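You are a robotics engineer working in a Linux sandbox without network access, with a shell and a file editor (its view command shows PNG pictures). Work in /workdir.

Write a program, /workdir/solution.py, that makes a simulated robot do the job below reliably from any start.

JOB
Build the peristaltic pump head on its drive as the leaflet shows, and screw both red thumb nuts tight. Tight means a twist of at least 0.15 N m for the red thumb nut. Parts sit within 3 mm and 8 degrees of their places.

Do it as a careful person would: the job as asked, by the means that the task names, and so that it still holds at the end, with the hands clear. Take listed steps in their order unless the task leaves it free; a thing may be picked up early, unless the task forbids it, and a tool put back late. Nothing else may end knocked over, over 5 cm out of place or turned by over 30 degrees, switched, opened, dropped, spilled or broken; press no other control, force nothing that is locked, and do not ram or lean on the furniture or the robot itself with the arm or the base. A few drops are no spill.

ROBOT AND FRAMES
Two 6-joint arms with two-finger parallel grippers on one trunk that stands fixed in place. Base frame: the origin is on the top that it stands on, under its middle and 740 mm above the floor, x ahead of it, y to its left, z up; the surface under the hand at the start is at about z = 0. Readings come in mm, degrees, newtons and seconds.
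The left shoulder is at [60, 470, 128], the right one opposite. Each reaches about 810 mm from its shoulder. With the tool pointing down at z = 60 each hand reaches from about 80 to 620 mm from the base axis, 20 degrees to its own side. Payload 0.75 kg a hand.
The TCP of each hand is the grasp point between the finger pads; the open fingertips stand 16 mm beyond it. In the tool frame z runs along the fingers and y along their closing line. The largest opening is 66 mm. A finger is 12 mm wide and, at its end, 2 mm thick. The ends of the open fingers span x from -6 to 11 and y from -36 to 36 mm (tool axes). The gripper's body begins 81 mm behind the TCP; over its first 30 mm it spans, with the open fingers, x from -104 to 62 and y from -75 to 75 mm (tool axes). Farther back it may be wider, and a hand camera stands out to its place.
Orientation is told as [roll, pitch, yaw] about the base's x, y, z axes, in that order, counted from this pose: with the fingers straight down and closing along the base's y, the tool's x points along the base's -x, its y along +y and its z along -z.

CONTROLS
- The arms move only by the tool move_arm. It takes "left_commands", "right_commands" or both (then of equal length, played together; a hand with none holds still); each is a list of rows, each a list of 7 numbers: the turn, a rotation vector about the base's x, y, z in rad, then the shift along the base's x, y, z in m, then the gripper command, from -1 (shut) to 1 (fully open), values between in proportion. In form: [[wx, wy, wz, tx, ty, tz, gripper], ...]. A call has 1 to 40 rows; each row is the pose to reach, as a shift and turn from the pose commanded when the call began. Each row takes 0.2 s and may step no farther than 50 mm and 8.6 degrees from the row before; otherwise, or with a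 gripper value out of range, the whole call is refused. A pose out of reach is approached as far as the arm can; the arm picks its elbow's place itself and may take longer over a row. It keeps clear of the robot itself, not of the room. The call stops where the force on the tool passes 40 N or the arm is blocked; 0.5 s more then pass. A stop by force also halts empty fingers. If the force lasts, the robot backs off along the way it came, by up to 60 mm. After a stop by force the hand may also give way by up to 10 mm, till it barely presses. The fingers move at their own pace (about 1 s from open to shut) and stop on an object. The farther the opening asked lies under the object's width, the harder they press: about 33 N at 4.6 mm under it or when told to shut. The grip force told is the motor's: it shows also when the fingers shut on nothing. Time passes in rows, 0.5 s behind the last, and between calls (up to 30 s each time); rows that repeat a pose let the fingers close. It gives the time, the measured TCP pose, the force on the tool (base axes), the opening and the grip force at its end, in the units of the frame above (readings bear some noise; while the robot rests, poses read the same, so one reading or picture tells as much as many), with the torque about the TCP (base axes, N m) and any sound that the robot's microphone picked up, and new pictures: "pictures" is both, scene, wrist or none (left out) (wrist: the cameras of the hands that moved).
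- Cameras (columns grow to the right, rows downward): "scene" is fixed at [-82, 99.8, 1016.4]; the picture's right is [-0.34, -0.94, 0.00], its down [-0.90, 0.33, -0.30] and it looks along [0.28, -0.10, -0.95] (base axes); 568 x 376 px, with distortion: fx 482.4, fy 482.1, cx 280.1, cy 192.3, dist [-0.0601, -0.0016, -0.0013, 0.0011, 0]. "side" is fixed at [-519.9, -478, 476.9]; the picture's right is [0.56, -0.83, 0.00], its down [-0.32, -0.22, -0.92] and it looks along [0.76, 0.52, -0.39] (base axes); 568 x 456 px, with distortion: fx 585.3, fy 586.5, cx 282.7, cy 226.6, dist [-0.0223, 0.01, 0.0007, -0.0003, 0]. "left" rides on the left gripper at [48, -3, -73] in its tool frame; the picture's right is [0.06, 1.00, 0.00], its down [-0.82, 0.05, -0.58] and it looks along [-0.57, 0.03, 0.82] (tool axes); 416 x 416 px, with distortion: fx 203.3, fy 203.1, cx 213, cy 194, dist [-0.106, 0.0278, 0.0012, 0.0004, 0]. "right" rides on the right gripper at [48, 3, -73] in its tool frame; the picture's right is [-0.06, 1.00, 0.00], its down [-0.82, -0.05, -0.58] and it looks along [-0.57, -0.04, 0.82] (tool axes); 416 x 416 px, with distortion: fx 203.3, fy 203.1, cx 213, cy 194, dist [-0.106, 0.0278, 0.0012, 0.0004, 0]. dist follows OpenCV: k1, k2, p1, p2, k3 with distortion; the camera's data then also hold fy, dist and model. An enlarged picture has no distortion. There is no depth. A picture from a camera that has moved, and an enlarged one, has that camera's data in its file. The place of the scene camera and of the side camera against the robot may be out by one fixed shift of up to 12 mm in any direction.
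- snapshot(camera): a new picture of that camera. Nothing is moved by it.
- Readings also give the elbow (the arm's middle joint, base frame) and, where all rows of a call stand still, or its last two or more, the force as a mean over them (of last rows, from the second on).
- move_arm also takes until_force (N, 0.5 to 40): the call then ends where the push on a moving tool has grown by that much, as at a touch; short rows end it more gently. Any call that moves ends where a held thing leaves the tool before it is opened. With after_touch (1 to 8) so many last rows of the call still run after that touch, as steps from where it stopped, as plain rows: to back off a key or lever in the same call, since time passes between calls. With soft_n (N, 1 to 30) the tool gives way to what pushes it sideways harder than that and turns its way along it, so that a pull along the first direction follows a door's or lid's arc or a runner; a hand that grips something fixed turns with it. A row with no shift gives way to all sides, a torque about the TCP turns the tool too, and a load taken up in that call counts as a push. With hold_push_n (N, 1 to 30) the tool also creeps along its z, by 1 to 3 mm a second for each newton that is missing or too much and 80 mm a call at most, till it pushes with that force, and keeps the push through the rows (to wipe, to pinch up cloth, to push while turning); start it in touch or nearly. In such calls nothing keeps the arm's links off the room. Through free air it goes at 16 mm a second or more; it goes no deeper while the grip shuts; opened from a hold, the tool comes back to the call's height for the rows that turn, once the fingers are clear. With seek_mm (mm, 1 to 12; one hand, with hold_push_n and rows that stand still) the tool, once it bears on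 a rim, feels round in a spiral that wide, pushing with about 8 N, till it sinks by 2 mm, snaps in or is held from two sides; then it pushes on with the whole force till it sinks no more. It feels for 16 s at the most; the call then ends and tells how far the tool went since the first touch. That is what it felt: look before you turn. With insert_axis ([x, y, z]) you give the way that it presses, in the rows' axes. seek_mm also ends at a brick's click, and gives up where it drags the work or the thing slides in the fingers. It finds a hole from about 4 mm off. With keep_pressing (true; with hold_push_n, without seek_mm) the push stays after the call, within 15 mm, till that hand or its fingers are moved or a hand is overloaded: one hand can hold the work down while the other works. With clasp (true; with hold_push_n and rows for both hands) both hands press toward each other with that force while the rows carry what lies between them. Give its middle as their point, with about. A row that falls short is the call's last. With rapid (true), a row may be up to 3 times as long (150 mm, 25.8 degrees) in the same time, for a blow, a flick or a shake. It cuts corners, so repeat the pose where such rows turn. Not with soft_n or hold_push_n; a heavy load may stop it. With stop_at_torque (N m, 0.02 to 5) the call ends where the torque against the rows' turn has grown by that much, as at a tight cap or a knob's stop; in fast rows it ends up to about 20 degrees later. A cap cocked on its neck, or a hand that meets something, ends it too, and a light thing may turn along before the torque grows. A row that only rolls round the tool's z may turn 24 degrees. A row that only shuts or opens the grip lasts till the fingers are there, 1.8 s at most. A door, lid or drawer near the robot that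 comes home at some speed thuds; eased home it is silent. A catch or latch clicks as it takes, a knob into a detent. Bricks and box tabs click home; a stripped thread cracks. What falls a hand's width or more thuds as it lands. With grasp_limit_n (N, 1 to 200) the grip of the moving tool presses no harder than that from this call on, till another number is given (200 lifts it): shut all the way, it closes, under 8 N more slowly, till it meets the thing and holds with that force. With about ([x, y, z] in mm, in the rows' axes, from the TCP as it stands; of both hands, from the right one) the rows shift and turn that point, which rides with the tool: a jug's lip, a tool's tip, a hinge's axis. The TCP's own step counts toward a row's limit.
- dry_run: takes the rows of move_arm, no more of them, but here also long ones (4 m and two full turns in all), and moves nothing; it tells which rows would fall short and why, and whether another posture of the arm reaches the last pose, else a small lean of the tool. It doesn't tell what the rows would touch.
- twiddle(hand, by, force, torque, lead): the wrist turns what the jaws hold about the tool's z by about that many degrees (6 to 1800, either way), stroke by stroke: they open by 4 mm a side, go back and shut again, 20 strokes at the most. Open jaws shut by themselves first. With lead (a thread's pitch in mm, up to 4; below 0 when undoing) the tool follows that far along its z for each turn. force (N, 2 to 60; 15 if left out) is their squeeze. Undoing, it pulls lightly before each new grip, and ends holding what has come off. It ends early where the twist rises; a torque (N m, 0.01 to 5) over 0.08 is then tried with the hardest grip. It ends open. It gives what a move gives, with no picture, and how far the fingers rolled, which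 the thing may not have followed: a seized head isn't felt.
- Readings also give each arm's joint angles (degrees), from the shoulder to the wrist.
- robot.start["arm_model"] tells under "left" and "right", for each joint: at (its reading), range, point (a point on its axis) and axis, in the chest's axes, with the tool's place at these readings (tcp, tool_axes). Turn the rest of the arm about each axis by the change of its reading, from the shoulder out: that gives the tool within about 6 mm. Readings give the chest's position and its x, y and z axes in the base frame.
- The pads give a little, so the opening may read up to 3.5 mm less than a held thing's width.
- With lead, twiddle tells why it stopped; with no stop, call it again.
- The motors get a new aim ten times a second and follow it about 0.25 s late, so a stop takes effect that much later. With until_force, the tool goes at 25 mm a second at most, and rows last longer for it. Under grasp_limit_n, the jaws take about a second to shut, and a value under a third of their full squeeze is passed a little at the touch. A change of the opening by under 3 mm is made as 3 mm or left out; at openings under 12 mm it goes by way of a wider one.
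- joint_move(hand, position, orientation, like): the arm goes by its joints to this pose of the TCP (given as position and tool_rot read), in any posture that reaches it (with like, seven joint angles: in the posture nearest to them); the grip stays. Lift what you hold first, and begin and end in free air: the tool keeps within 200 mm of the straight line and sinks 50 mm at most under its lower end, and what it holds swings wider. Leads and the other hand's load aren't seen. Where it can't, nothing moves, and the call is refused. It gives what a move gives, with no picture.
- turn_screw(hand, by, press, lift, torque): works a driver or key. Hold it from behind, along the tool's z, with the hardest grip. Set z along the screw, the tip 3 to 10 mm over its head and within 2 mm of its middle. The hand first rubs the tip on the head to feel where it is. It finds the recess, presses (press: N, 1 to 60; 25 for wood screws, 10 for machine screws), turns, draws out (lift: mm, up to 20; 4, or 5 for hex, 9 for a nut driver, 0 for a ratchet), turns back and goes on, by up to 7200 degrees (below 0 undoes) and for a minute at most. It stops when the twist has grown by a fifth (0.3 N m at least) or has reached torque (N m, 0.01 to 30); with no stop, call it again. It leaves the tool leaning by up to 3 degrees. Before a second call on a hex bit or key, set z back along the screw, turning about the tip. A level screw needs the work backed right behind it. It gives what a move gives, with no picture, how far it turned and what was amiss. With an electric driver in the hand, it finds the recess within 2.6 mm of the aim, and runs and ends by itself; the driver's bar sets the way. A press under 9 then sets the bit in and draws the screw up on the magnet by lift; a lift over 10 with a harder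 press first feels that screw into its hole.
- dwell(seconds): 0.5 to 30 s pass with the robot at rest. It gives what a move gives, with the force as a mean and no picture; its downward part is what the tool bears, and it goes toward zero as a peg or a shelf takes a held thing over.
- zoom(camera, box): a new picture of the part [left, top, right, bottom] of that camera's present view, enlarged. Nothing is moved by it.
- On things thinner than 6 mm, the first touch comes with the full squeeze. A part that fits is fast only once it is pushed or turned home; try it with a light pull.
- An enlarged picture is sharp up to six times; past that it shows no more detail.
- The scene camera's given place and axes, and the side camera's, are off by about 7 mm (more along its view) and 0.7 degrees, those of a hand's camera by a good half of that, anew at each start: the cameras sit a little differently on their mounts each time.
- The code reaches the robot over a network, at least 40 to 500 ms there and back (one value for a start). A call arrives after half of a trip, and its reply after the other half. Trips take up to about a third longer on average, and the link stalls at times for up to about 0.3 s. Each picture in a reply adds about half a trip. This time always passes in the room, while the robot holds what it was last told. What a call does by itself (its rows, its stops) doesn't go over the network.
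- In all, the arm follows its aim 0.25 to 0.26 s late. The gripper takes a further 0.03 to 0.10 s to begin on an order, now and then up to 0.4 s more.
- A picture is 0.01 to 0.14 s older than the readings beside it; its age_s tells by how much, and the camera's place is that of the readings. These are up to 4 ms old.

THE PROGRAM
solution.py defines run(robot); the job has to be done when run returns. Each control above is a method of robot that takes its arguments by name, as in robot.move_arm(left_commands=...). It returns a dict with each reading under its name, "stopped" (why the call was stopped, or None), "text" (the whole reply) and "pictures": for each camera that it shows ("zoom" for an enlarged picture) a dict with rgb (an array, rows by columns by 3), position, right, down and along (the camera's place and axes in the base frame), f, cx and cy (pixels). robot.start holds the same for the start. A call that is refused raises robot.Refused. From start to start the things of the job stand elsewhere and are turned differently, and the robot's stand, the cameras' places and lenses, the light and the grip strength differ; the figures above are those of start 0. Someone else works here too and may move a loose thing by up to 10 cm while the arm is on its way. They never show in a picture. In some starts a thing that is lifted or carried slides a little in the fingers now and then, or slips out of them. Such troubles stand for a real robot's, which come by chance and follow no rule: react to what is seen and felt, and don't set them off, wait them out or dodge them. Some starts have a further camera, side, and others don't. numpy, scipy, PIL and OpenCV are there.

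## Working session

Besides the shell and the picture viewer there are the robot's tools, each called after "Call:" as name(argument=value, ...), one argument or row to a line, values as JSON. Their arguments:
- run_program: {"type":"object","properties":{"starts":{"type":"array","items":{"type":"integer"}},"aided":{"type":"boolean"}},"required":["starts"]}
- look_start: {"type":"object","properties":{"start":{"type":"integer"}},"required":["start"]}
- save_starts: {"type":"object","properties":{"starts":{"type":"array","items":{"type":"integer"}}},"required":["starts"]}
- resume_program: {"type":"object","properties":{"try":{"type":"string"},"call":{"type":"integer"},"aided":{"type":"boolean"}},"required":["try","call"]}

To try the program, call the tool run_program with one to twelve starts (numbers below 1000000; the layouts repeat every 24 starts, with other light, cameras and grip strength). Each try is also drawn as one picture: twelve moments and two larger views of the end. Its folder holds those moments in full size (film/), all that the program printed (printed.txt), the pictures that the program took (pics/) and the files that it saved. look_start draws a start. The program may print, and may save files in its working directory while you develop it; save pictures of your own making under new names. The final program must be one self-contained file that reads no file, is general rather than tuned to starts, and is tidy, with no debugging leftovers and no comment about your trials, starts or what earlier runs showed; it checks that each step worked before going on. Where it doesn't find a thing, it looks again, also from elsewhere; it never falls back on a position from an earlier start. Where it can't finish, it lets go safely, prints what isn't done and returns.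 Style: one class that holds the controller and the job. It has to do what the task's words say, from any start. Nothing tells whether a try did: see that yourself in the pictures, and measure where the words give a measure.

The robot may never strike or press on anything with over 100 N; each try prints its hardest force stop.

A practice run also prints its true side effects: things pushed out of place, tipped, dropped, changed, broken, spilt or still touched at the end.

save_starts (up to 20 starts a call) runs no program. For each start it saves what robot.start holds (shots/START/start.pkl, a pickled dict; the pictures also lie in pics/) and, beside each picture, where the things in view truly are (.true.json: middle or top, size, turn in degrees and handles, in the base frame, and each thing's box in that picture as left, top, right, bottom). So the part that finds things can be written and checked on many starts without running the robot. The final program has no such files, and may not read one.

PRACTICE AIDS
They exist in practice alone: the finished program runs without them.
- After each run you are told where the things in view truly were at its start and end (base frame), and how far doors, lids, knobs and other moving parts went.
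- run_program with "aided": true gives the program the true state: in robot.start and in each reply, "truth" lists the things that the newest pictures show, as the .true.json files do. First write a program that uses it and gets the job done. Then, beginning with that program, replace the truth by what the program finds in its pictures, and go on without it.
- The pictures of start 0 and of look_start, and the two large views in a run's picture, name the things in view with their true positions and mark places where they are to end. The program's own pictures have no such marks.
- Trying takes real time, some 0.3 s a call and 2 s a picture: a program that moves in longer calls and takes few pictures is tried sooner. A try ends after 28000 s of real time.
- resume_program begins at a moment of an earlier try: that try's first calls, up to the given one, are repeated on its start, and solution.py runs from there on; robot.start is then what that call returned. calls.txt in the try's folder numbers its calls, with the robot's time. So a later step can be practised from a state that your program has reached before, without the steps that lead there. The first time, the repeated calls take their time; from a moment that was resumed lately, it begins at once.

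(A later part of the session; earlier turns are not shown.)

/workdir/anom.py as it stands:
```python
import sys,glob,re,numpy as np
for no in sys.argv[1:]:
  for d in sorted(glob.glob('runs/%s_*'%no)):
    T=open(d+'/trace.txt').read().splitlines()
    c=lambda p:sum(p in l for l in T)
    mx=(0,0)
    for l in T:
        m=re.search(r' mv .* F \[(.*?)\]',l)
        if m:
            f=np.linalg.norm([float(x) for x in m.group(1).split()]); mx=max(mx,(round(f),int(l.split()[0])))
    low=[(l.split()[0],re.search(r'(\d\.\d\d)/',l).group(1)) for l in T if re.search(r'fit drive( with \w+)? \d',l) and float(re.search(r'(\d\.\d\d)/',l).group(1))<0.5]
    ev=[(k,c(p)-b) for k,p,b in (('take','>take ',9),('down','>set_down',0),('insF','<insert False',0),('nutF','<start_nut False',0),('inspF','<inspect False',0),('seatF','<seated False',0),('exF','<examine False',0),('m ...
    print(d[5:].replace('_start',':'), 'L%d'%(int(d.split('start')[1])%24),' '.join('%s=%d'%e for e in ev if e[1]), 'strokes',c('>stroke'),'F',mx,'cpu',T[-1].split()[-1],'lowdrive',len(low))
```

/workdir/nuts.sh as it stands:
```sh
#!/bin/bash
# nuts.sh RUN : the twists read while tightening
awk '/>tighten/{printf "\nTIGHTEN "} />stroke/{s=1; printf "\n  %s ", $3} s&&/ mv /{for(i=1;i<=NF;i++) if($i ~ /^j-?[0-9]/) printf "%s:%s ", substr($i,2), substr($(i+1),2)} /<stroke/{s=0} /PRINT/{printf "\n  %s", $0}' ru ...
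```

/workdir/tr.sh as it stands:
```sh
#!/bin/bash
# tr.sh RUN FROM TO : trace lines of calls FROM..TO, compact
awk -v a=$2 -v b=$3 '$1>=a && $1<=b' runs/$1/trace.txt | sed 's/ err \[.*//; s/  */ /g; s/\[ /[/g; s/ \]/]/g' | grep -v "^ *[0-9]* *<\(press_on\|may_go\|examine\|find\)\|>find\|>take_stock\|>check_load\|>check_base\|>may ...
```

Call:
run_program(
  starts=[372,373,374,375,376,377,378,379,380,381,382,383],
)

```text
start 372: the program ran to its end; ended at 763 s after 532 calls; force stops 0; side effects: none; picture: runs/052_start372/film.png
truly, at the start (base frame, mm): pump drive middle [192.0, -48.0, 58.0], turned -10.0 degrees; rotor middle [107.0, -285.0, 16.0], turned -17.0 degrees; rotor plate middle [254.0, -352.0, 22.0], turned -79.0 degrees; roller middle [23.0, -116.0, 10.0], turned 14.0 degrees; roller middle [119.0, 117.0, 10.0], turned 21.0 degrees; roller middle [42.0, -183.0, 10.0], turned -95.0 degrees; roller middle [177.0, -162.0, 10.0], turned 78.0 degrees; tube cassette middle [265.0, 205.0, 13.0], turned -124.0 degrees; red thumb nut middle [153.0, 345.0, 7.0], turned 77.0 degrees; red thumb nut middle [115.0, 236.0, 7.0], turned 45.0 degrees; pump head leaflet middle [497.0, -65.0, 133.0], turned -93.0 degrees; rotor rest middle [245.0, -309.0, 9.0], turned -79.0 degrees
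truly, at the end (base frame, mm): pump drive middle [192.0, -48.0, 58.0], turned -10.0 degrees; rotor middle [190.0, -61.0, 85.0], turned -7.0 degrees; rotor plate middle [190.0, -62.0, 99.0], turned -7.0 degrees; roller middle [210.0, -64.0, 85.0], turned 124.0 degrees; roller middle [187.0, -82.0, 85.0], turned 46.0 degrees; roller middle [169.0, -59.0, 85.0], turned -45.0 degrees; roller middle [192.0, -41.0, 85.0], turned -126.0 degrees; tube cassette middle [192.0, -48.0, 79.0], turned -10.0 degrees; red thumb nut middle [190.0, -61.0, 110.0], turned 125.0 degrees; red thumb nut middle [201.0, 2.0, 99.0], turned 19.0 degrees; rotor rest middle [245.0, -309.0, 9.0], turned -79.0 degrees
done 9

start 373: the program ran to its end; ended at 758 s after 523 calls; force stops 0; side effects: none; picture: runs/052_start373/film.png
truly, at the start (base frame, mm): pump drive middle [266.0, 106.0, 58.0], turned 16.0 degrees; rotor middle [162.0, -317.0, 16.0], turned 9.0 degrees; rotor plate middle [90.0, -171.0, 22.0], turned -91.0 degrees; roller middle [82.0, -314.0, 10.0], turned 135.0 degrees; roller middle [100.0, 135.0, 10.0], turned 6.0 degrees; roller middle [190.0, -115.0, 10.0], turned -3.0 degrees; roller middle [206.0, -26.0, 10.0], turned -53.0 degrees; tube cassette middle [217.0, 313.0, 13.0], turned 75.0 degrees; red thumb nut middle [116.0, 198.0, 7.0], turned -48.0 degrees; red thumb nut middle [90.0, 96.0, 7.0], turned 166.0 degrees; pump head leaflet middle [500.0, 74.0, 133.0], turned -86.0 degrees; rotor rest middle [90.0, -127.0, 9.0], turned -91.0 degrees
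truly, at the end (base frame, mm): pump drive middle [265.0, 107.0, 58.0], turned 16.0 degrees; rotor middle [269.0, 94.0, 85.0], turned -73.0 degrees; rotor plate middle [269.0, 93.0, 99.0], turned -73.0 degrees; roller middle [275.0, 74.0, 85.0], turned -29.0 degrees; roller middle [249.0, 88.0, 85.0], turned 32.0 degrees; roller middle [263.0, 113.0, 85.0], turned 12.0 degrees; roller middle [289.0, 100.0, 85.0], turned 55.0 degrees; tube cassette middle [265.0, 106.0, 79.0], turned 16.0 degrees; red thumb nut middle [269.0, 94.0, 110.0], turned -62.0 degrees; red thumb nut middle [251.0, 155.0, 99.0], turned 50.0 degrees; rotor rest middle [90.0, -127.0, 9.0], turned -91.0 degrees
done 9

start 374: the program ran to its end; ended at 696 s after 463 calls; force stops 0; side effects: none; picture: runs/052_start374/film.png
truly, at the start (base frame, mm): pump drive middle [194.0, 60.0, 58.0], turned -90.0 degrees; rotor middle [260.0, -138.0, 23.0], turned -25.0 degrees; rotor plate middle [211.0, -242.0, 22.0], turned -91.0 degrees; roller middle [228.0, -65.0, 10.0], turned -163.0 degrees; roller middle [69.0, -196.0, 10.0], turned 47.0 degrees; roller middle [138.0, -262.0, 10.0], turned 115.0 degrees; roller middle [48.0, -284.0, 10.0], turned 35.0 degrees; tube cassette middle [130.0, 260.0, 13.0], turned 79.0 degrees; red thumb nut middle [33.0, 98.0, 7.0], turned 70.0 degrees; red thumb nut middle [134.0, -80.0, 7.0], turned -84.0 degrees; rotor rest middle [212.0, -198.0, 9.0], turned -91.0 degrees
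truly, at the end (base frame, mm): pump drive middle [193.0, 60.0, 58.0], turned -91.0 degrees; rotor middle [179.0, 61.0, 85.0], turned -178.0 degrees; rotor plate middle [179.0, 60.0, 99.0], turned -88.0 degrees; roller middle [180.0, 40.0, 85.0], turned -134.0 degrees; roller middle [158.0, 60.0, 85.0], turned 134.0 degrees; roller middle [179.0, 82.0, 85.0], turned 131.0 degrees; roller middle [200.0, 61.0, 85.0], turned -84.0 degrees; tube cassette middle [192.0, 60.0, 79.0], turned -90.0 degrees; red thumb nut middle [179.0, 61.0, 110.0], turned -58.0 degrees; red thumb nut middle [243.0, 60.0, 99.0], turned -66.0 degrees; rotor rest middle [212.0, -199.0, 9.0], turned -91.0 degrees
done 9

start 375: the program ran to its end; ended at 631 s after 495 calls; force stops 0; side effects: none; picture: runs/052_start375/film.png
truly, at the start (base frame, mm): pump drive middle [243.0, -23.0, 58.0], turned 53.0 degrees; rotor middle [29.0, -204.0, 16.0], turned 98.0 degrees; rotor plate middle [213.0, -301.0, 22.0], turned -99.0 degrees; roller middle [314.0, -160.0, 10.0], turned 118.0 degrees; roller middle [1.0, -291.0, 10.0], turned 53.0 degrees; roller middle [112.0, -295.0, 10.0], turned 33.0 degrees; roller middle [75.0, -12.0, 10.0], turned -85.0 degrees; tube cassette middle [233.0, 277.0, 13.0], turned 48.0 degrees; red thumb nut middle [42.0, 130.0, 7.0], turned -35.0 degrees; red thumb nut middle [293.0, 156.0, 7.0], turned 15.0 degrees; rotor rest middle [220.0, -258.0, 9.0], turned -99.0 degrees
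truly, at the end (base frame, mm): pump drive middle [243.0, -22.0, 58.0], turned 53.0 degrees; rotor middle [254.0, -30.0, 85.0], turned 143.0 degrees; rotor plate middle [253.0, -30.0, 99.0], turned -36.0 degrees; roller middle [241.0, -47.0, 85.0], turned 156.0 degrees; roller middle [270.0, -43.0, 85.0], turned -132.0 degrees; roller middle [237.0, -18.0, 85.0], turned 70.0 degrees; roller middle [266.0, -13.0, 85.0], turned -17.0 degrees; tube cassette middle [243.0, -23.0, 79.0], turned 53.0 degrees; red thumb nut middle [254.0, -30.0, 110.0], turned -103.0 degrees; red thumb nut middle [202.0, 8.0, 99.0], turned 100.0 degrees; rotor rest middle [220.0, -258.0, 9.0], turned -99.0 degrees
done 9

start 376: the program ran to its end; ended at 760 s after 500 calls; force stops 0; side effects: none; picture: runs/052_start376/film.png
truly, at the start (base frame, mm): pump drive middle [235.0, 24.0, 58.0], turned -179.0 degrees; rotor middle [51.0, -260.0, 16.0], turned -49.0 degrees; rotor plate middle [218.0, -225.0, 22.0], turned -109.0 degrees; roller middle [1.0, -138.0, 10.0], turned -121.0 degrees; roller middle [6.0, 162.0, 10.0], turned -62.0 degrees; roller middle [120.0, 23.0, 10.0], turned -19.0 degrees; roller middle [58.0, -95.0, 10.0], turned -17.0 degrees; tube cassette middle [194.0, 219.0, 13.0], turned 151.0 degrees; red thumb nut middle [293.0, 396.0, 7.0], turned -59.0 degrees; red thumb nut middle [29.0, 220.0, 7.0], turned 94.0 degrees; pump head leaflet middle [443.0, -10.0, 133.0], turned -90.0 degrees; rotor rest middle [232.0, -183.0, 9.0], turned -109.0 degrees
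truly, at the end (base frame, mm): pump drive middle [235.0, 25.0, 58.0], turned -179.0 degrees; rotor middle [235.0, 38.0, 85.0], turned -88.0 degrees; rotor plate middle [235.0, 38.0, 99.0], turned -88.0 degrees; roller middle [234.0, 59.0, 85.0], turned -70.0 degrees; roller middle [255.0, 39.0, 85.0], turned 76.0 degrees; roller middle [214.0, 38.0, 85.0], turned 178.0 degrees; roller middle [235.0, 18.0, 85.0], turned -96.0 degrees; tube cassette middle [235.0, 25.0, 79.0], turned -179.0 degrees; red thumb nut middle [236.0, -25.0, 99.0], turned 143.0 degrees; red thumb nut middle [235.0, 39.0, 110.0], turned 87.0 degrees; rotor rest middle [232.0, -183.0, 9.0], turned -109.0 degrees
done 9

start 377: the program ran to its end; ended at 969 s after 540 calls; force stops 0; side effects: none; picture: runs/052_start377/film.png
truly, at the start (base frame, mm): pump drive middle [234.0, 60.0, 58.0], turned 88.0 degrees; rotor middle [24.0, -229.0, 16.0], turned 144.0 degrees; rotor plate middle [177.0, -230.0, 22.0], turned -83.0 degrees; roller middle [250.0, -73.0, 10.0], turned 94.0 degrees; roller middle [35.0, -306.0, 10.0], turned 54.0 degrees; roller middle [73.0, 87.0, 10.0], turned 149.0 degrees; roller middle [120.0, -39.0, 10.0], turned 123.0 degrees; tube cassette middle [102.0, 230.0, 13.0], turned 95.0 degrees; red thumb nut middle [254.0, 240.0, 7.0], turned -43.0 degrees; red thumb nut middle [211.0, 305.0, 7.0], turned -179.0 degrees; pump head leaflet middle [441.0, 24.0, 133.0], turned -93.0 degrees; rotor rest middle [172.0, -187.0, 9.0], turned -83.0 degrees
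truly, at the end (base frame, mm): pump drive middle [232.0, 62.0, 58.0], turned 87.0 degrees; rotor middle [246.0, 62.0, 85.0], turned -2.0 degrees; rotor plate middle [246.0, 62.0, 99.0], turned -92.0 degrees; roller middle [246.0, 83.0, 85.0], turned -175.0 degrees; roller middle [245.0, 41.0, 85.0], turned 50.0 degrees; roller middle [225.0, 63.0, 85.0], turned -149.0 degrees; tube cassette middle [232.0, 63.0, 79.0], turned 87.0 degrees; red thumb nut middle [182.0, 65.0, 99.0], turned -91.0 degrees; red thumb nut middle [246.0, 62.0, 110.0], turned 123.0 degrees; rotor rest middle [172.0, -187.0, 9.0], turned -83.0 degrees
done 9

start 378: the program ran to its end; ended at 764 s after 483 calls; force stops 0; side effects: none; picture: runs/052_start378/film.png
truly, at the start (base frame, mm): pump drive middle [267.0, 123.0, 58.0], turned -4.0 degrees; rotor middle [289.0, -95.0, 16.0], turned -134.0 degrees; rotor plate middle [191.0, -127.0, 22.0], turned -76.0 degrees; roller middle [156.0, 58.0, 10.0], turned -113.0 degrees; roller middle [95.0, -241.0, 10.0], turned -42.0 degrees; roller middle [64.0, -120.0, 10.0], turned 179.0 degrees; roller middle [82.0, -172.0, 10.0], turned 14.0 degrees; tube cassette middle [60.0, 171.0, 13.0], turned 9.0 degrees; red thumb nut middle [18.0, 277.0, 7.0], turned 3.0 degrees; red thumb nut middle [248.0, 327.0, 7.0], turned -2.0 degrees; pump head leaflet middle [459.0, 65.0, 133.0], turned -89.0 degrees; rotor rest middle [181.0, -84.0, 9.0], turned -76.0 degrees
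truly, at the end (base frame, mm): pump drive middle [267.0, 124.0, 58.0], turned -3.0 degrees; rotor middle [266.0, 110.0, 85.0], turned 178.0 degrees; rotor plate middle [266.0, 109.0, 99.0], turned -1.0 degrees; roller middle [287.0, 109.0, 85.0], turned -113.0 degrees; roller middle [267.0, 130.0, 85.0], turned -46.0 degrees; roller middle [245.0, 110.0, 85.0], turned -125.0 degrees; roller middle [266.0, 89.0, 85.0], turned -138.0 degrees; tube cassette middle [267.0, 123.0, 79.0], turned -3.0 degrees; red thumb nut middle [266.0, 110.0, 110.0], turned 30.0 degrees; red thumb nut middle [270.0, 174.0, 99.0], turned -138.0 degrees; rotor rest middle [181.0, -84.0, 9.0], turned -76.0 degrees; pump head leaflet middle [459.0, 65.0, 133.0], turned -89.0 degrees
done 9

start 379: the program ran to its end; ended at 958 s after 531 calls; force stops 0; side effects: none; picture: runs/052_start379/film.png
truly, at the start (base frame, mm): pump drive middle [147.0, 50.0, 58.0], turned -86.0 degrees; rotor middle [12.0, -282.0, 16.0], turned 24.0 degrees; rotor plate middle [98.0, -215.0, 22.0], turned -94.0 degrees; roller middle [-61.0, -57.0, 10.0], turned 7.0 degrees; roller middle [268.0, 58.0, 10.0], turned 86.0 degrees; roller middle [247.0, -62.0, 10.0], turned 127.0 degrees; roller middle [28.0, 100.0, 10.0], turned 80.0 degrees; tube cassette middle [181.0, 297.0, 13.0], turned -72.0 degrees; red thumb nut middle [207.0, 187.0, 7.0], turned 31.0 degrees; red thumb nut middle [-18.0, 127.0, 7.0], turned 154.0 degrees; pump head leaflet middle [430.0, 112.0, 133.0], turned -80.0 degrees; rotor rest middle [101.0, -172.0, 9.0], turned -94.0 degrees
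truly, at the end (base frame, mm): pump drive middle [148.0, 52.0, 58.0], turned -84.0 degrees; rotor middle [134.0, 51.0, 85.0], turned -87.0 degrees; rotor plate middle [134.0, 51.0, 99.0], turned 3.0 degrees; roller middle [133.0, 72.0, 85.0], turned -85.0 degrees; roller middle [155.0, 52.0, 85.0], turned 77.0 degrees; roller middle [113.0, 50.0, 85.0], turned -74.0 degrees; roller middle [136.0, 30.0, 85.0], turned -134.0 degrees; tube cassette middle [148.0, 52.0, 79.0], turned -84.0 degrees; red thumb nut middle [198.0, 58.0, 99.0], turned 66.0 degrees; red thumb nut middle [134.0, 51.0, 110.0], turned 173.0 degrees; rotor rest middle [101.0, -172.0, 9.0], turned -94.0 degrees; pump head leaflet middle [430.0, 112.0, 133.0], turned -80.0 degrees
no free way for the left hand
done 9

start 380: the program ran to its end; ended at 1146 s after 731 calls; force stops 0; side effects: none; picture: runs/052_start380/film.png
truly, at the start (base frame, mm): pump drive middle [268.0, 38.0, 58.0], turned -175.0 degrees; rotor middle [32.0, -186.0, 16.0], turned 127.0 degrees; rotor plate middle [312.0, -203.0, 22.0], turned -80.0 degrees; roller middle [148.0, -313.0, 10.0], turned 83.0 degrees; roller middle [82.0, -286.0, 10.0], turned 167.0 degrees; roller middle [121.0, -27.0, 10.0], turned -12.0 degrees; roller middle [209.0, -278.0, 10.0], turned -146.0 degrees; tube cassette middle [277.0, 236.0, 13.0], turned -90.0 degrees; red thumb nut middle [73.0, -2.0, 7.0], turned 0.0 degrees; red thumb nut middle [168.0, 156.0, 7.0], turned 119.0 degrees; rotor rest middle [304.0, -160.0, 9.0], turned -80.0 degrees; pump head leaflet middle [491.0, 80.0, 133.0], turned -86.0 degrees
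truly, at the end (base frame, mm): pump drive middle [267.0, 38.0, 58.0], turned -177.0 degrees; rotor middle [266.0, 52.0, 85.0], turned 92.0 degrees; rotor plate middle [266.0, 52.0, 99.0], turned -178.0 degrees; roller middle [265.0, 73.0, 85.0], turned -17.0 degrees; roller middle [287.0, 53.0, 85.0], turned 109.0 degrees; roller middle [267.0, 31.0, 85.0], turned -72.0 degrees; roller middle [245.0, 51.0, 85.0], turned -7.0 degrees; tube cassette middle [267.0, 39.0, 79.0], turned -177.0 degrees; red thumb nut middle [270.0, -12.0, 99.0], turned -7.0 degrees; red thumb nut middle [266.0, 52.0, 110.0], turned -119.0 degrees; rotor rest middle [304.0, -160.0, 9.0], turned -80.0 degrees
done 9

start 381: the program ran to its end; ended at 844 s after 515 calls; force stops 0; side effects: none; picture: runs/052_start381/film.png
truly, at the start (base frame, mm): pump drive middle [231.0, 56.0, 58.0], turned 164.0 degrees; rotor middle [34.0, -171.0, 16.0], turned -24.0 degrees; rotor plate middle [284.0, -227.0, 22.0], turned -102.0 degrees; roller middle [115.0, -16.0, 10.0], turned -95.0 degrees; roller middle [113.0, 74.0, 10.0], turned -177.0 degrees; roller middle [13.0, -233.0, 10.0], turned 87.0 degrees; roller middle [149.0, -89.0, 10.0], turned -42.0 degrees; tube cassette middle [207.0, 295.0, 13.0], turned 61.0 degrees; red thumb nut middle [96.0, 225.0, 7.0], turned 52.0 degrees; red thumb nut middle [-9.0, 242.0, 7.0], turned -78.0 degrees; pump head leaflet middle [487.0, -3.0, 133.0], turned -87.0 degrees; rotor rest middle [293.0, -184.0, 9.0], turned -102.0 degrees
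truly, at the end (base frame, mm): pump drive middle [231.0, 56.0, 58.0], turned 164.0 degrees; rotor middle [235.0, 70.0, 85.0], turned -18.0 degrees; rotor plate middle [235.0, 71.0, 99.0], turned -108.0 degrees; roller middle [254.0, 64.0, 85.0], turned 36.0 degrees; roller middle [215.0, 77.0, 85.0], turned 166.0 degrees; roller middle [241.0, 90.0, 85.0], turned 54.0 degrees; roller middle [228.0, 50.0, 85.0], turned 178.0 degrees; tube cassette middle [231.0, 57.0, 79.0], turned 164.0 degrees; red thumb nut middle [217.0, 8.0, 99.0], turned 40.0 degrees; red thumb nut middle [235.0, 70.0, 110.0], turned -95.0 degrees; rotor rest middle [293.0, -184.0, 9.0], turned -102.0 degrees
done 9

start 382: the program ran to its end; ended at 1007 s after 619 calls; force stops 0; side effects: none; picture: runs/052_start382/film.png
truly, at the start (base frame, mm): pump drive middle [149.0, 96.0, 58.0], turned -170.0 degrees; rotor middle [58.0, -312.0, 29.0], turned -8.0 degrees; rotor plate middle [260.0, -217.0, 22.0], turned -84.0 degrees; roller middle [122.0, 222.0, 10.0], turned -120.0 degrees; roller middle [164.0, -73.0, 10.0], turned 23.0 degrees; roller middle [65.0, -293.0, 10.0], turned -175.0 degrees; roller middle [300.0, 19.0, 10.0], turned 66.0 degrees; tube cassette middle [240.0, 284.0, 13.0], turned -104.0 degrees; red thumb nut middle [294.0, 115.0, 7.0], turned 3.0 degrees; red thumb nut middle [112.0, -62.0, 7.0], turned 130.0 degrees; pump head leaflet middle [436.0, 51.0, 133.0], turned -87.0 degrees; rotor rest middle [255.0, -173.0, 9.0], turned -84.0 degrees
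truly, at the end (base frame, mm): pump drive middle [150.0, 98.0, 58.0], turned -169.0 degrees; rotor middle [148.0, 112.0, 85.0], turned -170.0 degrees; rotor plate middle [148.0, 112.0, 99.0], turned 10.0 degrees; roller middle [151.0, 92.0, 85.0], turned -78.0 degrees; roller middle [127.0, 108.0, 85.0], turned 6.0 degrees; roller middle [144.0, 132.0, 85.0], turned -14.0 degrees; roller middle [168.0, 116.0, 85.0], turned -55.0 degrees; tube cassette middle [151.0, 99.0, 79.0], turned -169.0 degrees; red thumb nut middle [160.0, 49.0, 99.0], turned 44.0 degrees; red thumb nut middle [148.0, 112.0, 110.0], turned 105.0 degrees; rotor rest middle [255.0, -173.0, 9.0], turned -84.0 degrees; pump head leaflet middle [436.0, 51.0, 133.0], turned -87.0 degrees
done 9

start 383: the program ran to its end; ended at 984 s after 763 calls; force stops 0; side effects: none; picture: runs/052_start383/film.png
truly, at the start (base frame, mm): pump drive middle [216.0, -50.0, 58.0], turned -122.0 degrees; rotor middle [61.0, -330.0, 29.0], turned 57.0 degrees; rotor plate middle [208.0, -302.0, 22.0], turned -89.0 degrees; roller middle [65.0, 69.0, 10.0], turned 175.0 degrees; roller middle [72.0, -170.0, 10.0], turned -99.0 degrees; roller middle [68.0, -310.0, 10.0], turned -172.0 degrees; roller middle [280.0, -437.0, 10.0], turned -10.0 degrees; tube cassette middle [266.0, 155.0, 13.0], turned 80.0 degrees; red thumb nut middle [77.0, 148.0, 7.0], turned -138.0 degrees; red thumb nut middle [107.0, 355.0, 7.0], turned 32.0 degrees; rotor rest middle [207.0, -258.0, 9.0], turned -89.0 degrees; pump head leaflet middle [478.0, -82.0, 133.0], turned -86.0 degrees
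truly, at the end (base frame, mm): pump drive middle [216.0, -53.0, 58.0], turned -124.0 degrees; rotor middle [205.0, -46.0, 85.0], turned -33.0 degrees; rotor plate middle [204.0, -46.0, 99.0], turned -32.0 degrees; roller middle [222.0, -57.0, 85.0], turned 157.0 degrees; roller middle [187.0, -35.0, 85.0], turned -73.0 degrees; roller middle [216.0, -28.0, 85.0], turned 140.0 degrees; roller middle [193.0, -63.0, 85.0], turned 107.0 degrees; tube cassette middle [216.0, -54.0, 79.0], turned -124.0 degrees; red thumb nut middle [205.0, -46.0, 110.0], turned 87.0 degrees; red thumb nut middle [258.0, -81.0, 99.0], turned 170.0 degrees; rotor rest middle [207.0, -258.0, 9.0], turned -89.0 degrees
the nut isn't made out on its thread
the nut isn't made out on its thread
the nut isn't made out on its thread
the nut isn't made out on its thread
the nut isn't made out on its thread
the nut isn't made out on its thread
done 8
```

```bash
cd /workdir; python3 anom.py 052; ./nuts.sh 052_start383 | cut -c1-200 | head -50; grep -n "PRINT" runs/052_start383/trace.txt | head -5 | cut -c1-150
```

```text
052:372 L12 take=1 down=1 strokes 16 F (17, 266) cpu 83 lowdrive 0
052:373 L13 take=1 down=1 face=1 go=1 strokes 15 F (12, 458) cpu 147 lowdrive 0
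052:374 L14 face=1 go=1 strokes 15 F (16, 65) cpu 97 lowdrive 0
052:375 L15 face=1 go=1 strokes 15 F (16, 464) cpu 66 lowdrive 0
052:376 L16 take=3 mayF=3 strokes 14 F (15, 310) cpu 106 lowdrive 0
052:377 L17 take=2 down=1 insF=1 exF=1 strokes 14 F (19, 262) cpu 225 lowdrive 0
052:378 L18 take=1 down=1 insF=1 strokes 14 F (25, 213) cpu 197 lowdrive 0
052:379 L19 take=1 nutF=2 print=1 strokes 14 F (21, 214) cpu 171 lowdrive 0
052:380 L20 take=4 down=4 insF=5 strokes 15 F (18, 426) cpu 283 lowdrive 0
052:381 L21 take=1 down=1 insF=1 face=1 go=1 strokes 14 F (20, 211) cpu 175 lowdrive 0
052:382 L22 take=1 down=1 insF=2 face=2 go=4 strokes 15 F (27, 374) cpu 277 lowdrive 0
052:383 L23 take=2 down=1 insF=2 face=1 go=15 print=20 strokes 16 F (20, 318) cpu 128 lowdrive 0

TIGHTEN 
  L -148:.03 151:-.01 
  L -149:.02 151:.03 
  L -149:.02 151:.00 
  L -149:.04 151:-.01 
  L -149:.05 151:.03 
  L -148:.04 151:.02 
  L -149:.06 -84:.05 -63:-.01 -41:.01 -19:.03 3:.04 24:.00 47:.05 68:.12 74:.15 80:.23 86:.20 91:.23 97:.24 103:.20 109:.14 
  L -149:.19 -143:.25 -138:.28 
  L -146:.26 -140:.19 -134:.19 -127:.10 
TIGHTEN 
  R -147:.04 153:.03 
  R -147:.06 153:.06 
  R -147:.04 53:.02 75:.01 97:.04 119:.07 141:.03 154:.02 
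  R -146:.00 -125:.05 -103:.03 -81:.02 -59:.04 -38:.05 -16:.01 6:.01 28:.01 50:.05 72:.04 94:.03 116:.02 138:.06 154:.03 
  R -146:.07 -125:.04 -103:.02 -81:.06 -59:.08 -38:-.01 -16:.05 6:-.02 28:.03 50:-.02 72:.02 94:.05 116:.03 139:.05 154:.01 
  R -146:.04 -125:.04 -103:.02 -82:.04 -60:.03 -38:.05 -16:.04 6:.02 28:.01 50:.01 72:.05 94:.01 116:-.03 138:.04 153:.02 
  R -146:.07 -124:.08 -103:-.02 -81:.14 -75:.14 -70:.20 -64:.23 -58:.24 -52:.16 
  652    PRINT the nut isn't made out on its thread 
  658    PRINT the nut isn't made out on its thread 
  664    PRINT the nut isn't made out on its thread 
  670    PRINT the nut isn't made out on its thread 
  676    PRINT the nut isn't made out on its thread 
  682    PRINT the nut isn't made out on its thread 
  688    PRINT the nut isn't made out on its thread 
  694    PRINT the nut isn't made out on its thread 
  700    PRINT the nut isn't made out on its thread 
  706    PRINT the nut isn't made out on its thread 
  712    PRINT the nut isn't made out on its thread 
  718    PRINT the nut isn't made out on its thread 
  724    PRINT the nut isn't made out on its thread 
  730    PRINT the nut isn't made out on its thread 
  736    PRINT the nut isn't made out on its thread 
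  742    PRINT the nut isn't made out on its thread 
  748    PRINT the nut isn't made out on its thread 
  754    PRINT the nut isn't made out on its thread 
  760    PRINT the nut isn't made out on its thread 
  761  PRINT Gave up: a nut isn't known to be tight on its seat. Not done: nut. Traceback (most recent call last):

1440:652    PRINT the nut isn't made out on its thread 
1452:658    PRINT the nut isn't made out on its thread 
1464:664    PRINT the nut isn't made out on its thread 
1476:670    PRINT the nut isn't made out on its thread 
1488:676    PRINT the nut isn't made out on its thread 
```

```bash
cd /workdir && ./tr.sh 052_start383 498 545 170 | grep -v "mv 1 " | head -70; echo ...; ./tr.sh 052_start383 628 666 190; cat fitpics.py
```

```text
498 mv 33 went [67.7 293.1 243.9] off [-1.6 -0.8 1.2 0.2 -0.2 0.1] F [0.2 -0.9 -4.1] w 66.0 j4 M0.04 
500 mv 21 went [-73.1 418.4 -245.7] off [0.8 0.3 -7.1 -1.5 -0.1 0.2] F [0.8 -2.5 0.8] w 31.9 j-8 M-0.04 
500 >examine R nut[123.8 54.2 -1.8]
501 fit nut* 0.84/131 at [124.8 53.9 0.2] yaw 105.4 tilt 0.6 d [1.1 -0.4 2.1 0.2 0.5 0.1]
501 fit nut 0.57/164 at [125.1 53.7 18.6] yaw 6.0 tilt 179.0 d [0. -0.1 -0.1 0.4 0.3 -0.]
501 >review R [124.9 53.8 7.2] nut[124.8 53.9 0.2]
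503 >settle R [125.2 54.2 43.7] 1.0
504 mv 2 went [0.5 -1.5 -19.1] off [0.3 -0. -7.3 -1.2 -0. 0.1] F [0.8 12. -0.9] w 31.9 j-8 M-0.01 
506 >press_on R [125. 54.3 19.7] 14
507 mv 7 went [-0.7 0.1 -26.4] off [-0.1 -0.9 -2.4 -0.1 0.2 -0.] F [-0.6 2.7 3.] w 31.9 j-8 M0.02 14 
507 >settle R [125. 54.3 19.7] 1.5
512 mv 4 went [0.3 -0.3 31.5] off [-0.3 -0.8 1. 0.2 0.1 -0.1] F [-0.8 -0.1 -3.4] w 18.5 j-8 M-0.04 
513 fit nut 0.98/96 at [-0.9 -0. 19.1] yaw -9.2 tilt 178.9 d [-0.6 0. 0.9 0.1 1.2 -0.]
513 >mount R drive with cassette[214.8 -41.5 0.1] [[0. 64. 92.]]
513 >travel R [270.6 -75.6 135.4] None
515 mv 18 went [146.5 -128.5 84.8] off [0.7 0.6 0.1 0.2 -0. 0.1] F [0.1 1.5 3.2] w 18.5 j-88 M0.02 
515 >line_up R drive with cassette[214.8 -41.5 0.1] [0. 64. 92.] 14.2
516 fit nut 0.98/96 at [-0.8 -0. 18.7] yaw -22.0 tilt 179.2 d [0.1 0. -0.3 0. -0.3 -0.]
517 fit drive with cassette 0.62/131 at [213.8 -42.1 -0.1] yaw -120.7 tilt 0.2 d [-1. -0.5 -0.3 -0. 0.1 0.4]
517 >settle R [269.9 -75.6 124.7] 0.6 [[-0.8 -0. 18.7]]
518 mv 2 went [1. 0.1 -11.] off [2.4 0.7 -0.1 0. 0. -0.1] F [-0.1 0.8 2.9] w 18.5 j-88 M-0.01 
521 fit nut 0.97/95 at [-0.9 -0. 18.8] yaw -22.3 tilt 179.2 d [-0. 0. 0.1 0. 0. -0.]
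522 fit drive with cassette 0.73/140 at [214.6 -41.9 -0.1] yaw -121.5 tilt 0.3 d [0.8 0.2 0.1 0.1 -0.1 -0.8]
522 >settle R [270. -76.3 124.8] 0.6 [[-0.9 -0. 18.8]]
524 <line_up [270. -76.3 110.6]
524 >start_nut R [270. -76.3 110.6] 10.2
524 >settle R [270. -76.3 123.8] 0.6 [[-0.9 -0. 18.8]]
525 >press_on R [270. -76.3 114.8] 12
526 mv 3 went [0.3 0.7 -7.4] off [0. 0.7 1.5 0.2 0.1 0.1] F [-2.8 -3.3 -3.8] w 18.5 j-88 M0.00 12 w 4 (right hand): the force on the tool changed by as muc
530 mv 2 went [-0.9 0.9 -1.7] off [-0.9 1.1 -0.7 0.9 -0.6 0.5] F [-0.5 0.8 7.3] w 18.5 j152 M0.03 0.2 
530 <start_nut True
530 >let_go R 12.0
532 mv 2 went [-0.6 -3.1 8.] off [-0.6 -3.1 -4. -0.4 0. -0.4] F [0.3 -0.7 -3.4] w 32.6 j152 M0.00 
532 <let_go nut[269. -75.1 95.7]
532 >inspect R nut[269. -75.1 95.7] drive with cassette[214.6 -41.9 -0.1] [[0. 64. 92.]]
532 >seated R nut[269. -75.1 95.7] [269. -75.7 91.8] 10.2
533 fit nut 0.81/126 at [268.6 -75.2 96.2] yaw -76.5 tilt 1.7 d [-0.5 0.5 4.3 1.1 1.1 -0.]
533 fit nut 0.84/131 at [268.6 -75. 96.4] yaw -76.5 tilt 1.8 d [-0.5 0.7 -0.4 1.3 1.1 -0.]
533 fit nut 0.83/129 at [268.6 -74.7 96.8] yaw -76.5 tilt 1.6 d [-0.4 1. -5. 1.2 0.9 -0.]
533 fit nut 0.31/49 at [269. -75.9 105.4] yaw -76.5 tilt 0.7 d [-0.1 -0.2 -1.4 0.3 -0.3 -0.]
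533 <seated True
533 <inspect True
533 >accept nut[268.6 -75. 96.4]
533 CHECKPOINT 533
533 >tighten nut[268.6 -75. 96.4]
534 mv 2 went [0.4 -0.4 19.4] off [0.4 -0.4 0.9 0. 0. 0.] F [-1.3 0. -3.9] w 32.6 j152 M0.01 
534 >travel R [268.6 -75. 138.4] 32.4
536 fit drive with cassette 0.71/354 at [214.2 -41.7 0.6] yaw -121.1 tilt 0.3 d [-0.3 0.1 0.7 -0.1 -0.2 0.4]
536 >run_down R nut[268.1 -74.4 97.3] 92.7
536 >grip_nut R nut[268.1 -74.4 97.3] -156.8
537 mv 5 went [-0.1 0.2 1.1] off [-0. 0.1 0.1 -0.2 0.1 -0.2] F [-2.8 -6.2 -2.] w 32.6 j-157 M0.04 0.5 
538 fit nut 0.89/139 at [269.1 -74.8 96.8] yaw -76.4 tilt 1.7 d [1. -0.4 -0.5 0.1 -0.2 -0.3]
538 >settle R [268.1 -75.6 117.3] 0.9
539 mv 3 went [-0.2 -0.4 -23.2] off [-0.3 0. -1.4 -0.3 -0. 0.3] F [0. 0.8 2.6] w 32.6 j-157 M0.02 
540 >stroke R nut[269.1 -74.8 96.8] 153.2 92.7
542 mv 2 went [0.5 -0.2 -0.9] off [0.5 -0.1 0.1 0.1 0. 0.3] F [-2.2 -4.6 7.3] w 18.7 j153 M0.03 0.2 
542 <stroke []
543 >grip_nut R nut[269.1 -74.8 95.9] -156.8
544 mv 5 went [0. 0.2 11.2] off [0.1 0.2 3.6 0.3 -0. -0.5] F [2.3 3.8 0.2] w 32.8 j-156 M-0.01 0.5 
545 fit nut 0.93/145 at [269. -75.3 95.4] yaw 0.0 tilt 0.4 d [-0. -0.5 -0.6 0.3 -0.2 0.]
545 >settle R [268.1 -76. 115.9] 0.9
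...
628 mv 1 went [0. -0.1 0.] off [0. -0.1 0. 0. 0. 0.1] F [3.7 8.3 -0.7] w 18.9 j94 M0.01 
629 mv 1 went [-0.1 -0. -0.1] off [-0.1 0. -0.1 0.1 -0.1 -0.1] F [5.4 8.6 1.1] w 18.9 j116 M-0.03 
630 mv 1 went [-0.1 -0.1 -0.1] off [-0.1 -0.1 -0.1 0. 0. -0.5] F [5.4 9.1 0.2] w 18.7 j138 M0.04 
631 mv 1 went [-0.1 0. 0.] off [-0.1 -0. 0. -0. -0. 0.1] F [4. 8. 0.5] w 18.7 j153 M0.02 
631 <stroke []
632 mv 1 went [-0. 0.1 0.2] off [-0. 0.1 0.2 0. 0. -0.3] F [-1.4 -1.4 -1.1] w 32.8 j153 M0.00 
632 >grip_nut R nut[268.6 -79.6 92.7] -156.8
633 mv 5 went [-2.1 0.4 5.8] off [-2. 0.3 3.9 0.6 -0.3 -0.5] F [2. 4.4 0.3] w 32.8 j-156 M-0.01 0.5 
634 fit nut 0.96/149 at [268.6 -79.6 91.6] yaw 0.0 tilt 0.3 d [-0. 0.1 -1.1 0.2 -0.2 0.]
634 >settle R [267.6 -80.3 112.1] 0.9
635 mv 1 went [-0.6 -1.9 -9.5] off [-2.1 -1.5 -2.1 0. -0. 0.4] F [-3.8 -4.9 -1.8] w 32.8 j-156 M-0.04 
636 mv 1 went [1.5 1. 1.3] off [-0.5 -0.4 -0.7 -0.1 0. 0.2] F [-3.8 -6.3 -1.8] w 32.8 j-156 M0.02 
637 mv 1 went [-0. 0.1 0.1] off [-0. 0.1 0.1 0. 0. -0.1] F [-1.5 -2.6 2.5] w 18.7 j-156 M0.03 
637 >stroke R nut[268.6 -79.6 91.6] 153.2 92.7
638 mv 1 went [-0.1 0.3 -0.] off [-0.1 0.3 -0. -0.1 0.2 0.2] F [-3.7 -7. 0.4] w 18.7 j-146 M0.07 
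639 mv 1 went [0.2 0.6 0.] off [0.2 0.6 0. 0.1 0. -0.] F [-2. 0.3 3.8] w 18.7 j-124 M0.08 
640 mv 1 went [0.1 0.4 0.] off [0.1 0.4 0. 0.1 -0.1 0.3] F [-0.8 1.7 0.1] w 18.7 j-103 M-0.02 
641 mv 1 went [0.1 0.5 0.] off [0.1 0.5 0. 0. -0.1 0.6] F [-0.2 2.2 0.] w 18.7 j-81 M0.14 
642 mv 1 went [0.3 -0. 0.] off [0.3 -0. 0. 0. -0.1 0.1] F [-1.4 0.7 0.5] w 18.7 j-75 M0.14 
643 mv 1 went [0.1 -0.1 0.] off [0.1 -0.1 0. 0. 0. 0.5] F [-3.1 -5. 0.4] w 18.7 j-70 M0.20 
644 mv 1 went [0.1 -0.3 -0.1] off [0.1 -0.3 -0.1 -0.1 -0. 0.3] F [-0.8 -2.3 0.6] w 18.7 j-64 M0.23 
645 mv 1 went [0.1 -0. 0.1] off [0.1 -0. 0.1 0. -0. 0.1] F [-2.8 -4.6 -1.6] w 18.7 j-58 M0.24 
646 mv 1 went [0.1 -0.1 -0.] off [0.1 -0.1 -0. -0.1 -0. -0.1] F [-1. -4.2 0.6] w 18.9 j-52 M0.16 
646 <stroke [6]
647 mv 1 went [0.1 -0. 0.] off [0.1 -0. 0. 0. 0. -0.1] F [-1. -1.6 -0.5] w 31.9 j-52 M0.03 
647 <run_down [6]
648 mv 3 went [0.3 -0.7 21.2] off [0.3 -0.7 -0. -0. -0.1 -0.9] F [0.3 0.2 -4.6] w 31.9 j-51 M-0.01 
648 >travel R [268.6 -79.6 134.7] 32.4
649 mv 1 went [0.3 0.3 0.8] off [0.2 -0.3 -1.2 0.1 -0.1 -0.2] F [-4.5 -6.8 -1.1] w 31.9 j-51 M0.04 
650 fit drive with cassette 0.71/303 at [215.5 -45.2 -0.6] yaw -123.3 tilt 0.4 d [1.3 -3.5 -1.1 -0. -0.1 -2.2]
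650 >run_down R nut[268.2 -85.1 91.7] 91.7
650 >grip_nut R nut[268.2 -85.1 91.7] -151.1
651 mv 5 went [0.6 -0.4 1.5] off [0.7 -0.3 0.5 -0. -0.1 -1.4] F [-1.5 -3. -1.2] w 31.9 j-150 M0.00 0.5 
652 fit nut 0.19/29 at [269.6 -86.3 91.8] yaw -2.2 tilt 0.1 d [1.4 -1.2 0.1 0. 0. 0.]
652 PRINT the nut isn't made out on its thread 
653 mv 1 went [-0. 0.1 0.1] off [-0. 0.1 0.1 -0. -0. 0.7] F [-2.1 -3.6 -0.5] w 31.9 j-150 M0.01 
654 mv 1 went [-0. 0.1 0.1] off [-0. 0.1 0.1 0. 0. 0.] F [-1.4 -2.8 -1.1] w 31.9 j-150 M-0.05 
654 >travel R [268.2 -85.1 133.7] 32.4
655 mv 1 went [-1.2 -5.4 1.] off [-0. -0.3 2.5 0.1 -0.1 0.5] F [2.8 7.7 0.8] w 31.9 j-151 M0.01 
656 fit drive with cassette 0.74/302 at [215.5 -44.6 -0.4] yaw -123.4 tilt 0.4 d [0. 0.6 0.2 -0. -0. -0.1]
656 >run_down R nut[268.2 -84.5 92.] 92.0
656 >grip_nut R nut[268.2 -84.5 92.] -151.2
657 mv 5 went [-0.1 -0.2 2.7] off [-0.1 -0.2 1.8 0.2 -0.1 -0.] F [0.1 -0.4 -3.7] w 31.9 j-151 M0.00 0.5 
658 fit nut 0.21/33 at [268.7 -86.2 92.2] yaw -2.3 tilt 0.1 d [0.5 -1.7 0.3 0. 0. -0.]
658 PRINT the nut isn't made out on its thread 
659 mv 1 went [-0. 0.2 0.4] off [-0. 0.2 0.4 0.1 -0.1 0.] F [-0.2 -0.2 -3.9] w 31.9 j-151 M0.01 
660 mv 1 went [0.1 0.1 0.5] off [0.1 0.1 0.5 0.1 0.1 -0.] F [0.6 0.6 -2.9] w 31.9 j-151 M0.00 
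660 >travel R [268.2 -84.5 134.] 32.4
661 mv 1 went [-0.1 0.1 -7.6] off [-0.1 -0.8 -1.7 -0.1 -0.1 0.1] F [-0.7 -0.9 1.] w 31.9 j-151 M0.05 
662 fit drive with cassette 0.71/302 at [215.7 -44.8 -0.4] yaw -123.2 tilt 0.5 d [0.2 -0.1 -0. -0.1 -0.1 0.1]
662 >run_down R nut[268.2 -84.4 92.1] 92.1
662 >grip_nut R nut[268.2 -84.4 92.1] -151.2
663 mv 5 went [-1.1 0.7 -0.2] off [-1.1 0.7 -1.2 -0.1 0.1 0.] F [-0.9 -2.7 -0.5] w 31.9 j-151 M0.03 0.5 
664 fit nut 0.21/33 at [269. -85.9 92.] yaw -2.1 tilt 0.3 d [0.8 -1.5 -0.1 0. 0. -0.]
664 PRINT the nut isn't made out on its thread 
665 mv 1 went [0. 0.1 0.1] off [0. 0.1 0.1 0.1 0.1 -0.] F [-0.9 -2.3 0.1] w 31.9 j-151 M0.01 
666 mv 1 went [-0. 0.1 0.1] off [-0. 0.1 0.1 -0. -0. 0.1] F [-0.7 -2.1 -0.3] w 31.9 j-151 M0.01 
666 >travel R [268.2 -84.4 134.1] 32.4
import sys, pickle, numpy as np, cv2
# fitpics.py RUN OUT n1 n2 ... : pictures of the fits made after these calls (n or n:index)
run, out = sys.argv[1:3]
log = pickle.load(open('runs/%s/log.pkl' % run, 'rb'))
ims = []
for a in sys.argv[3:]:
    n, _, i = a.partition(':')
    fs = [e for e in log if e['call'] == 'note' and e['tag'] == 'fit' and e['n'] == int(n)]
    if fs and i != 'r':
        e = fs[int(i or 0)]
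        im = cv2.resize(np.ascontiguousarray(e['rgb'][:, :, ::-1]), (480, 480), interpolation=cv2.INTER_CUBIC); k = 480 / e['rgb'].shape[0]
        for p, g in zip(e['px'], e['good']): cv2.circle(im, tuple(np.round((p + .5) * k - .5).astype(int).tolist()), 1, (0, 255, 0) if g else (0, 0, 255), -1)
        cv2.putText(im, '%s %s %.2f' % (a, e['kind'], e['share']), (4, 16), 0, .55, (0, 255, 255), 2)
    else:
        e = [e for e in log if e.get('n') == int(n) and 'r' in e][0]
        im = cv2.resize(np.ascontiguousarray(list(e['r']['pictures'].values())[0]['rgb'][:, :, ::-1]).astype(np.uint8), (480, 480), interpolation=cv2.INTER_CUBIC)
        cv2.putText(im, a, (4, 16), 0, .55, (0, 255, 255), 2)
    ims.append(im)
c = min(3, len(ims)); ims += [np.zeros_like(ims[0])] * (-len(ims) % c)
cv2.imwrite(out, np.vstack([np.hstack(ims[i:i + c]) for i in range(0, len(ims), c)]))
```

```bash
cd /workdir && python3 fitpics.py 052_start383 /tmp/a.png 634 650 652
```

```text
(no output)
```

View /tmp/a.png

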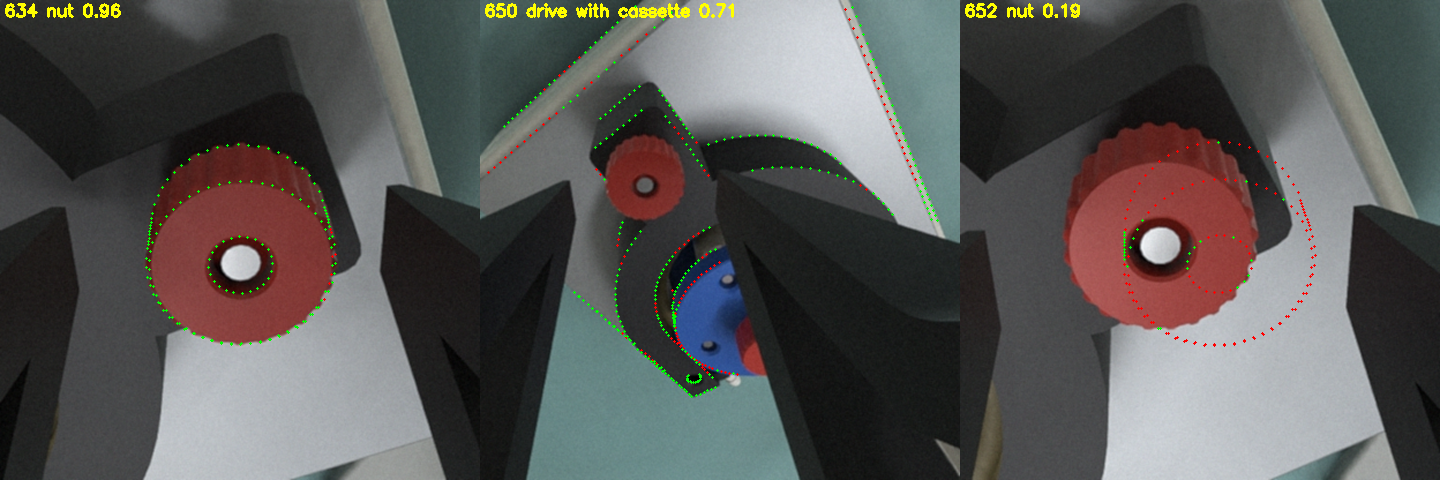

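```bash
cd /workdir && grep -n "def fit_near" -A14 src/*.py; grep -n "def best_fit" -A14 src/*.py;  grep -n "^AROUND" src/*.py; ./tr.sh 052_start383 540 632 170 | grep "fit nut\|grip_nut"
```

```text
src/d_finding.py:144:def fit_near(shape, guess, view, reaches, spread, screens=()):
src/d_finding.py-145-    """A fit that is tried again from all round the guess unless it is a good one."""
src/d_finding.py-146-    fit = fit_shape(shape, guess, view, reaches, spread, screens)
src/d_finding.py-147-    if fit.share > 0.64:
src/d_finding.py-148-        return fit
src/d_finding.py-149-    return max((fit_shape(shape, frame(None, shift) @ guess, view, ladder, spread, screens)
src/d_finding.py-150-                for shift in 0.6 * reaches[0] * AROUND for ladder in (reaches, reaches[1:])), key=merit)
src/d_finding.py-151-
src/d_finding.py-152-
src/d_finding.py-153-def fit_held(part, view):
src/d_finding.py-154-    """A held part's pose in the tool's frame; it may have slid or tipped between the pads."""
src/d_finding.py-155-    kind = "held roller" if part.kind == "roller" else part.kind
src/d_finding.py-156-    fit = fit_shape(SHAPES[kind], part.in_tool, view, (4, 2, 1, 0.6), (3, 0.5, 2, 1, 3, 3))
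src/d_finding.py-157-    if fit.share > 0.8:
src/d_finding.py-158-        return fit
src/d_finding.py:130:def best_fit(kind, guesses, view, reach, spread, screens=()):
src/d_finding.py-131-    """The best of the fits from several guesses; a disc's pins or holes are tried all round."""
src/d_finding.py-132-    shape, distinct = SHAPES[kind], []
src/d_finding.py-133-    fits = [fit_shape(shape, guess, view, (reach, (reach + 2.6) / 2, 2.6), spread, screens) for guess in guesses]
src/d_finding.py-134-    for fit in sorted(fits, key=merit, reverse=True):
src/d_finding.py-135-        if len(distinct) < 3 and all(np.linalg.norm(gap(fit.pose, other.pose)[3:]) > 0.15 for other in distinct):
src/d_finding.py-136-            distinct.append(fit)
src/d_finding.py-137-    if kind in ("rotor", "plate"):
src/d_finding.py-138-        spun = [fit_shape(shape, fit.pose @ frame(about_z(yaw)), view, (1.6,), spread, screens)
src/d_finding.py-139-                for fit in distinct for yaw in range(-45, 45, 6)]
src/d_finding.py-140-        distinct = sorted(spun, key=merit)[-3:]
src/d_finding.py-141-    return max((fit_shape(shape, fit.pose, view, (2.0, 1.0, 0.6), spread, screens) for fit in distinct), key=merit)
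src/d_finding.py-142-
src/d_finding.py-143-
src/d_finding.py-144-def fit_near(shape, guess, view, reaches, spread, screens=()):
src/d_finding.py:12:AROUND = np.array([(0, 0, 0), (1, 0, 0), (-1, 0, 0), (0, 1, 0), (0, -1, 0)])
543 >grip_nut R nut[269.1 -74.8 95.9] -156.8
545 fit nut 0.93/145 at [269. -75.3 95.4] yaw 0.0 tilt 0.4 d [-0. -0.5 -0.6 0.3 -0.2 0.]
550 >grip_nut R nut[269. -75.3 94.5] -156.8
552 fit nut 0.88/138 at [268.6 -75.9 94.3] yaw 0.0 tilt 0.3 d [-0.4 -0.6 -0.2 0.3 -0.1 0.]
563 >grip_nut R nut[268.6 -75.9 93.5] -156.8
565 fit nut 0.88/138 at [268.9 -75.6 93.4] yaw -0.0 tilt 0.4 d [0.3 0.3 -0.1 0.3 -0.2 -0.]
588 >grip_nut R nut[268.9 -75.6 92.7] -156.8
590 fit nut 0.88/138 at [268.5 -78.2 92.7] yaw 0.0 tilt 0.4 d [-0.5 -2.6 -0.1 0.4 -0.2 0.]
609 >grip_nut R nut[268.5 -78.2 92.7] -156.8
611 fit nut 0.90/141 at [268.6 -79.6 92.2] yaw -0.0 tilt 0.4 d [0.1 -1.5 -0.6 0.3 -0.2 -0.]
632 >grip_nut R nut[268.6 -79.6 92.7] -156.8
```

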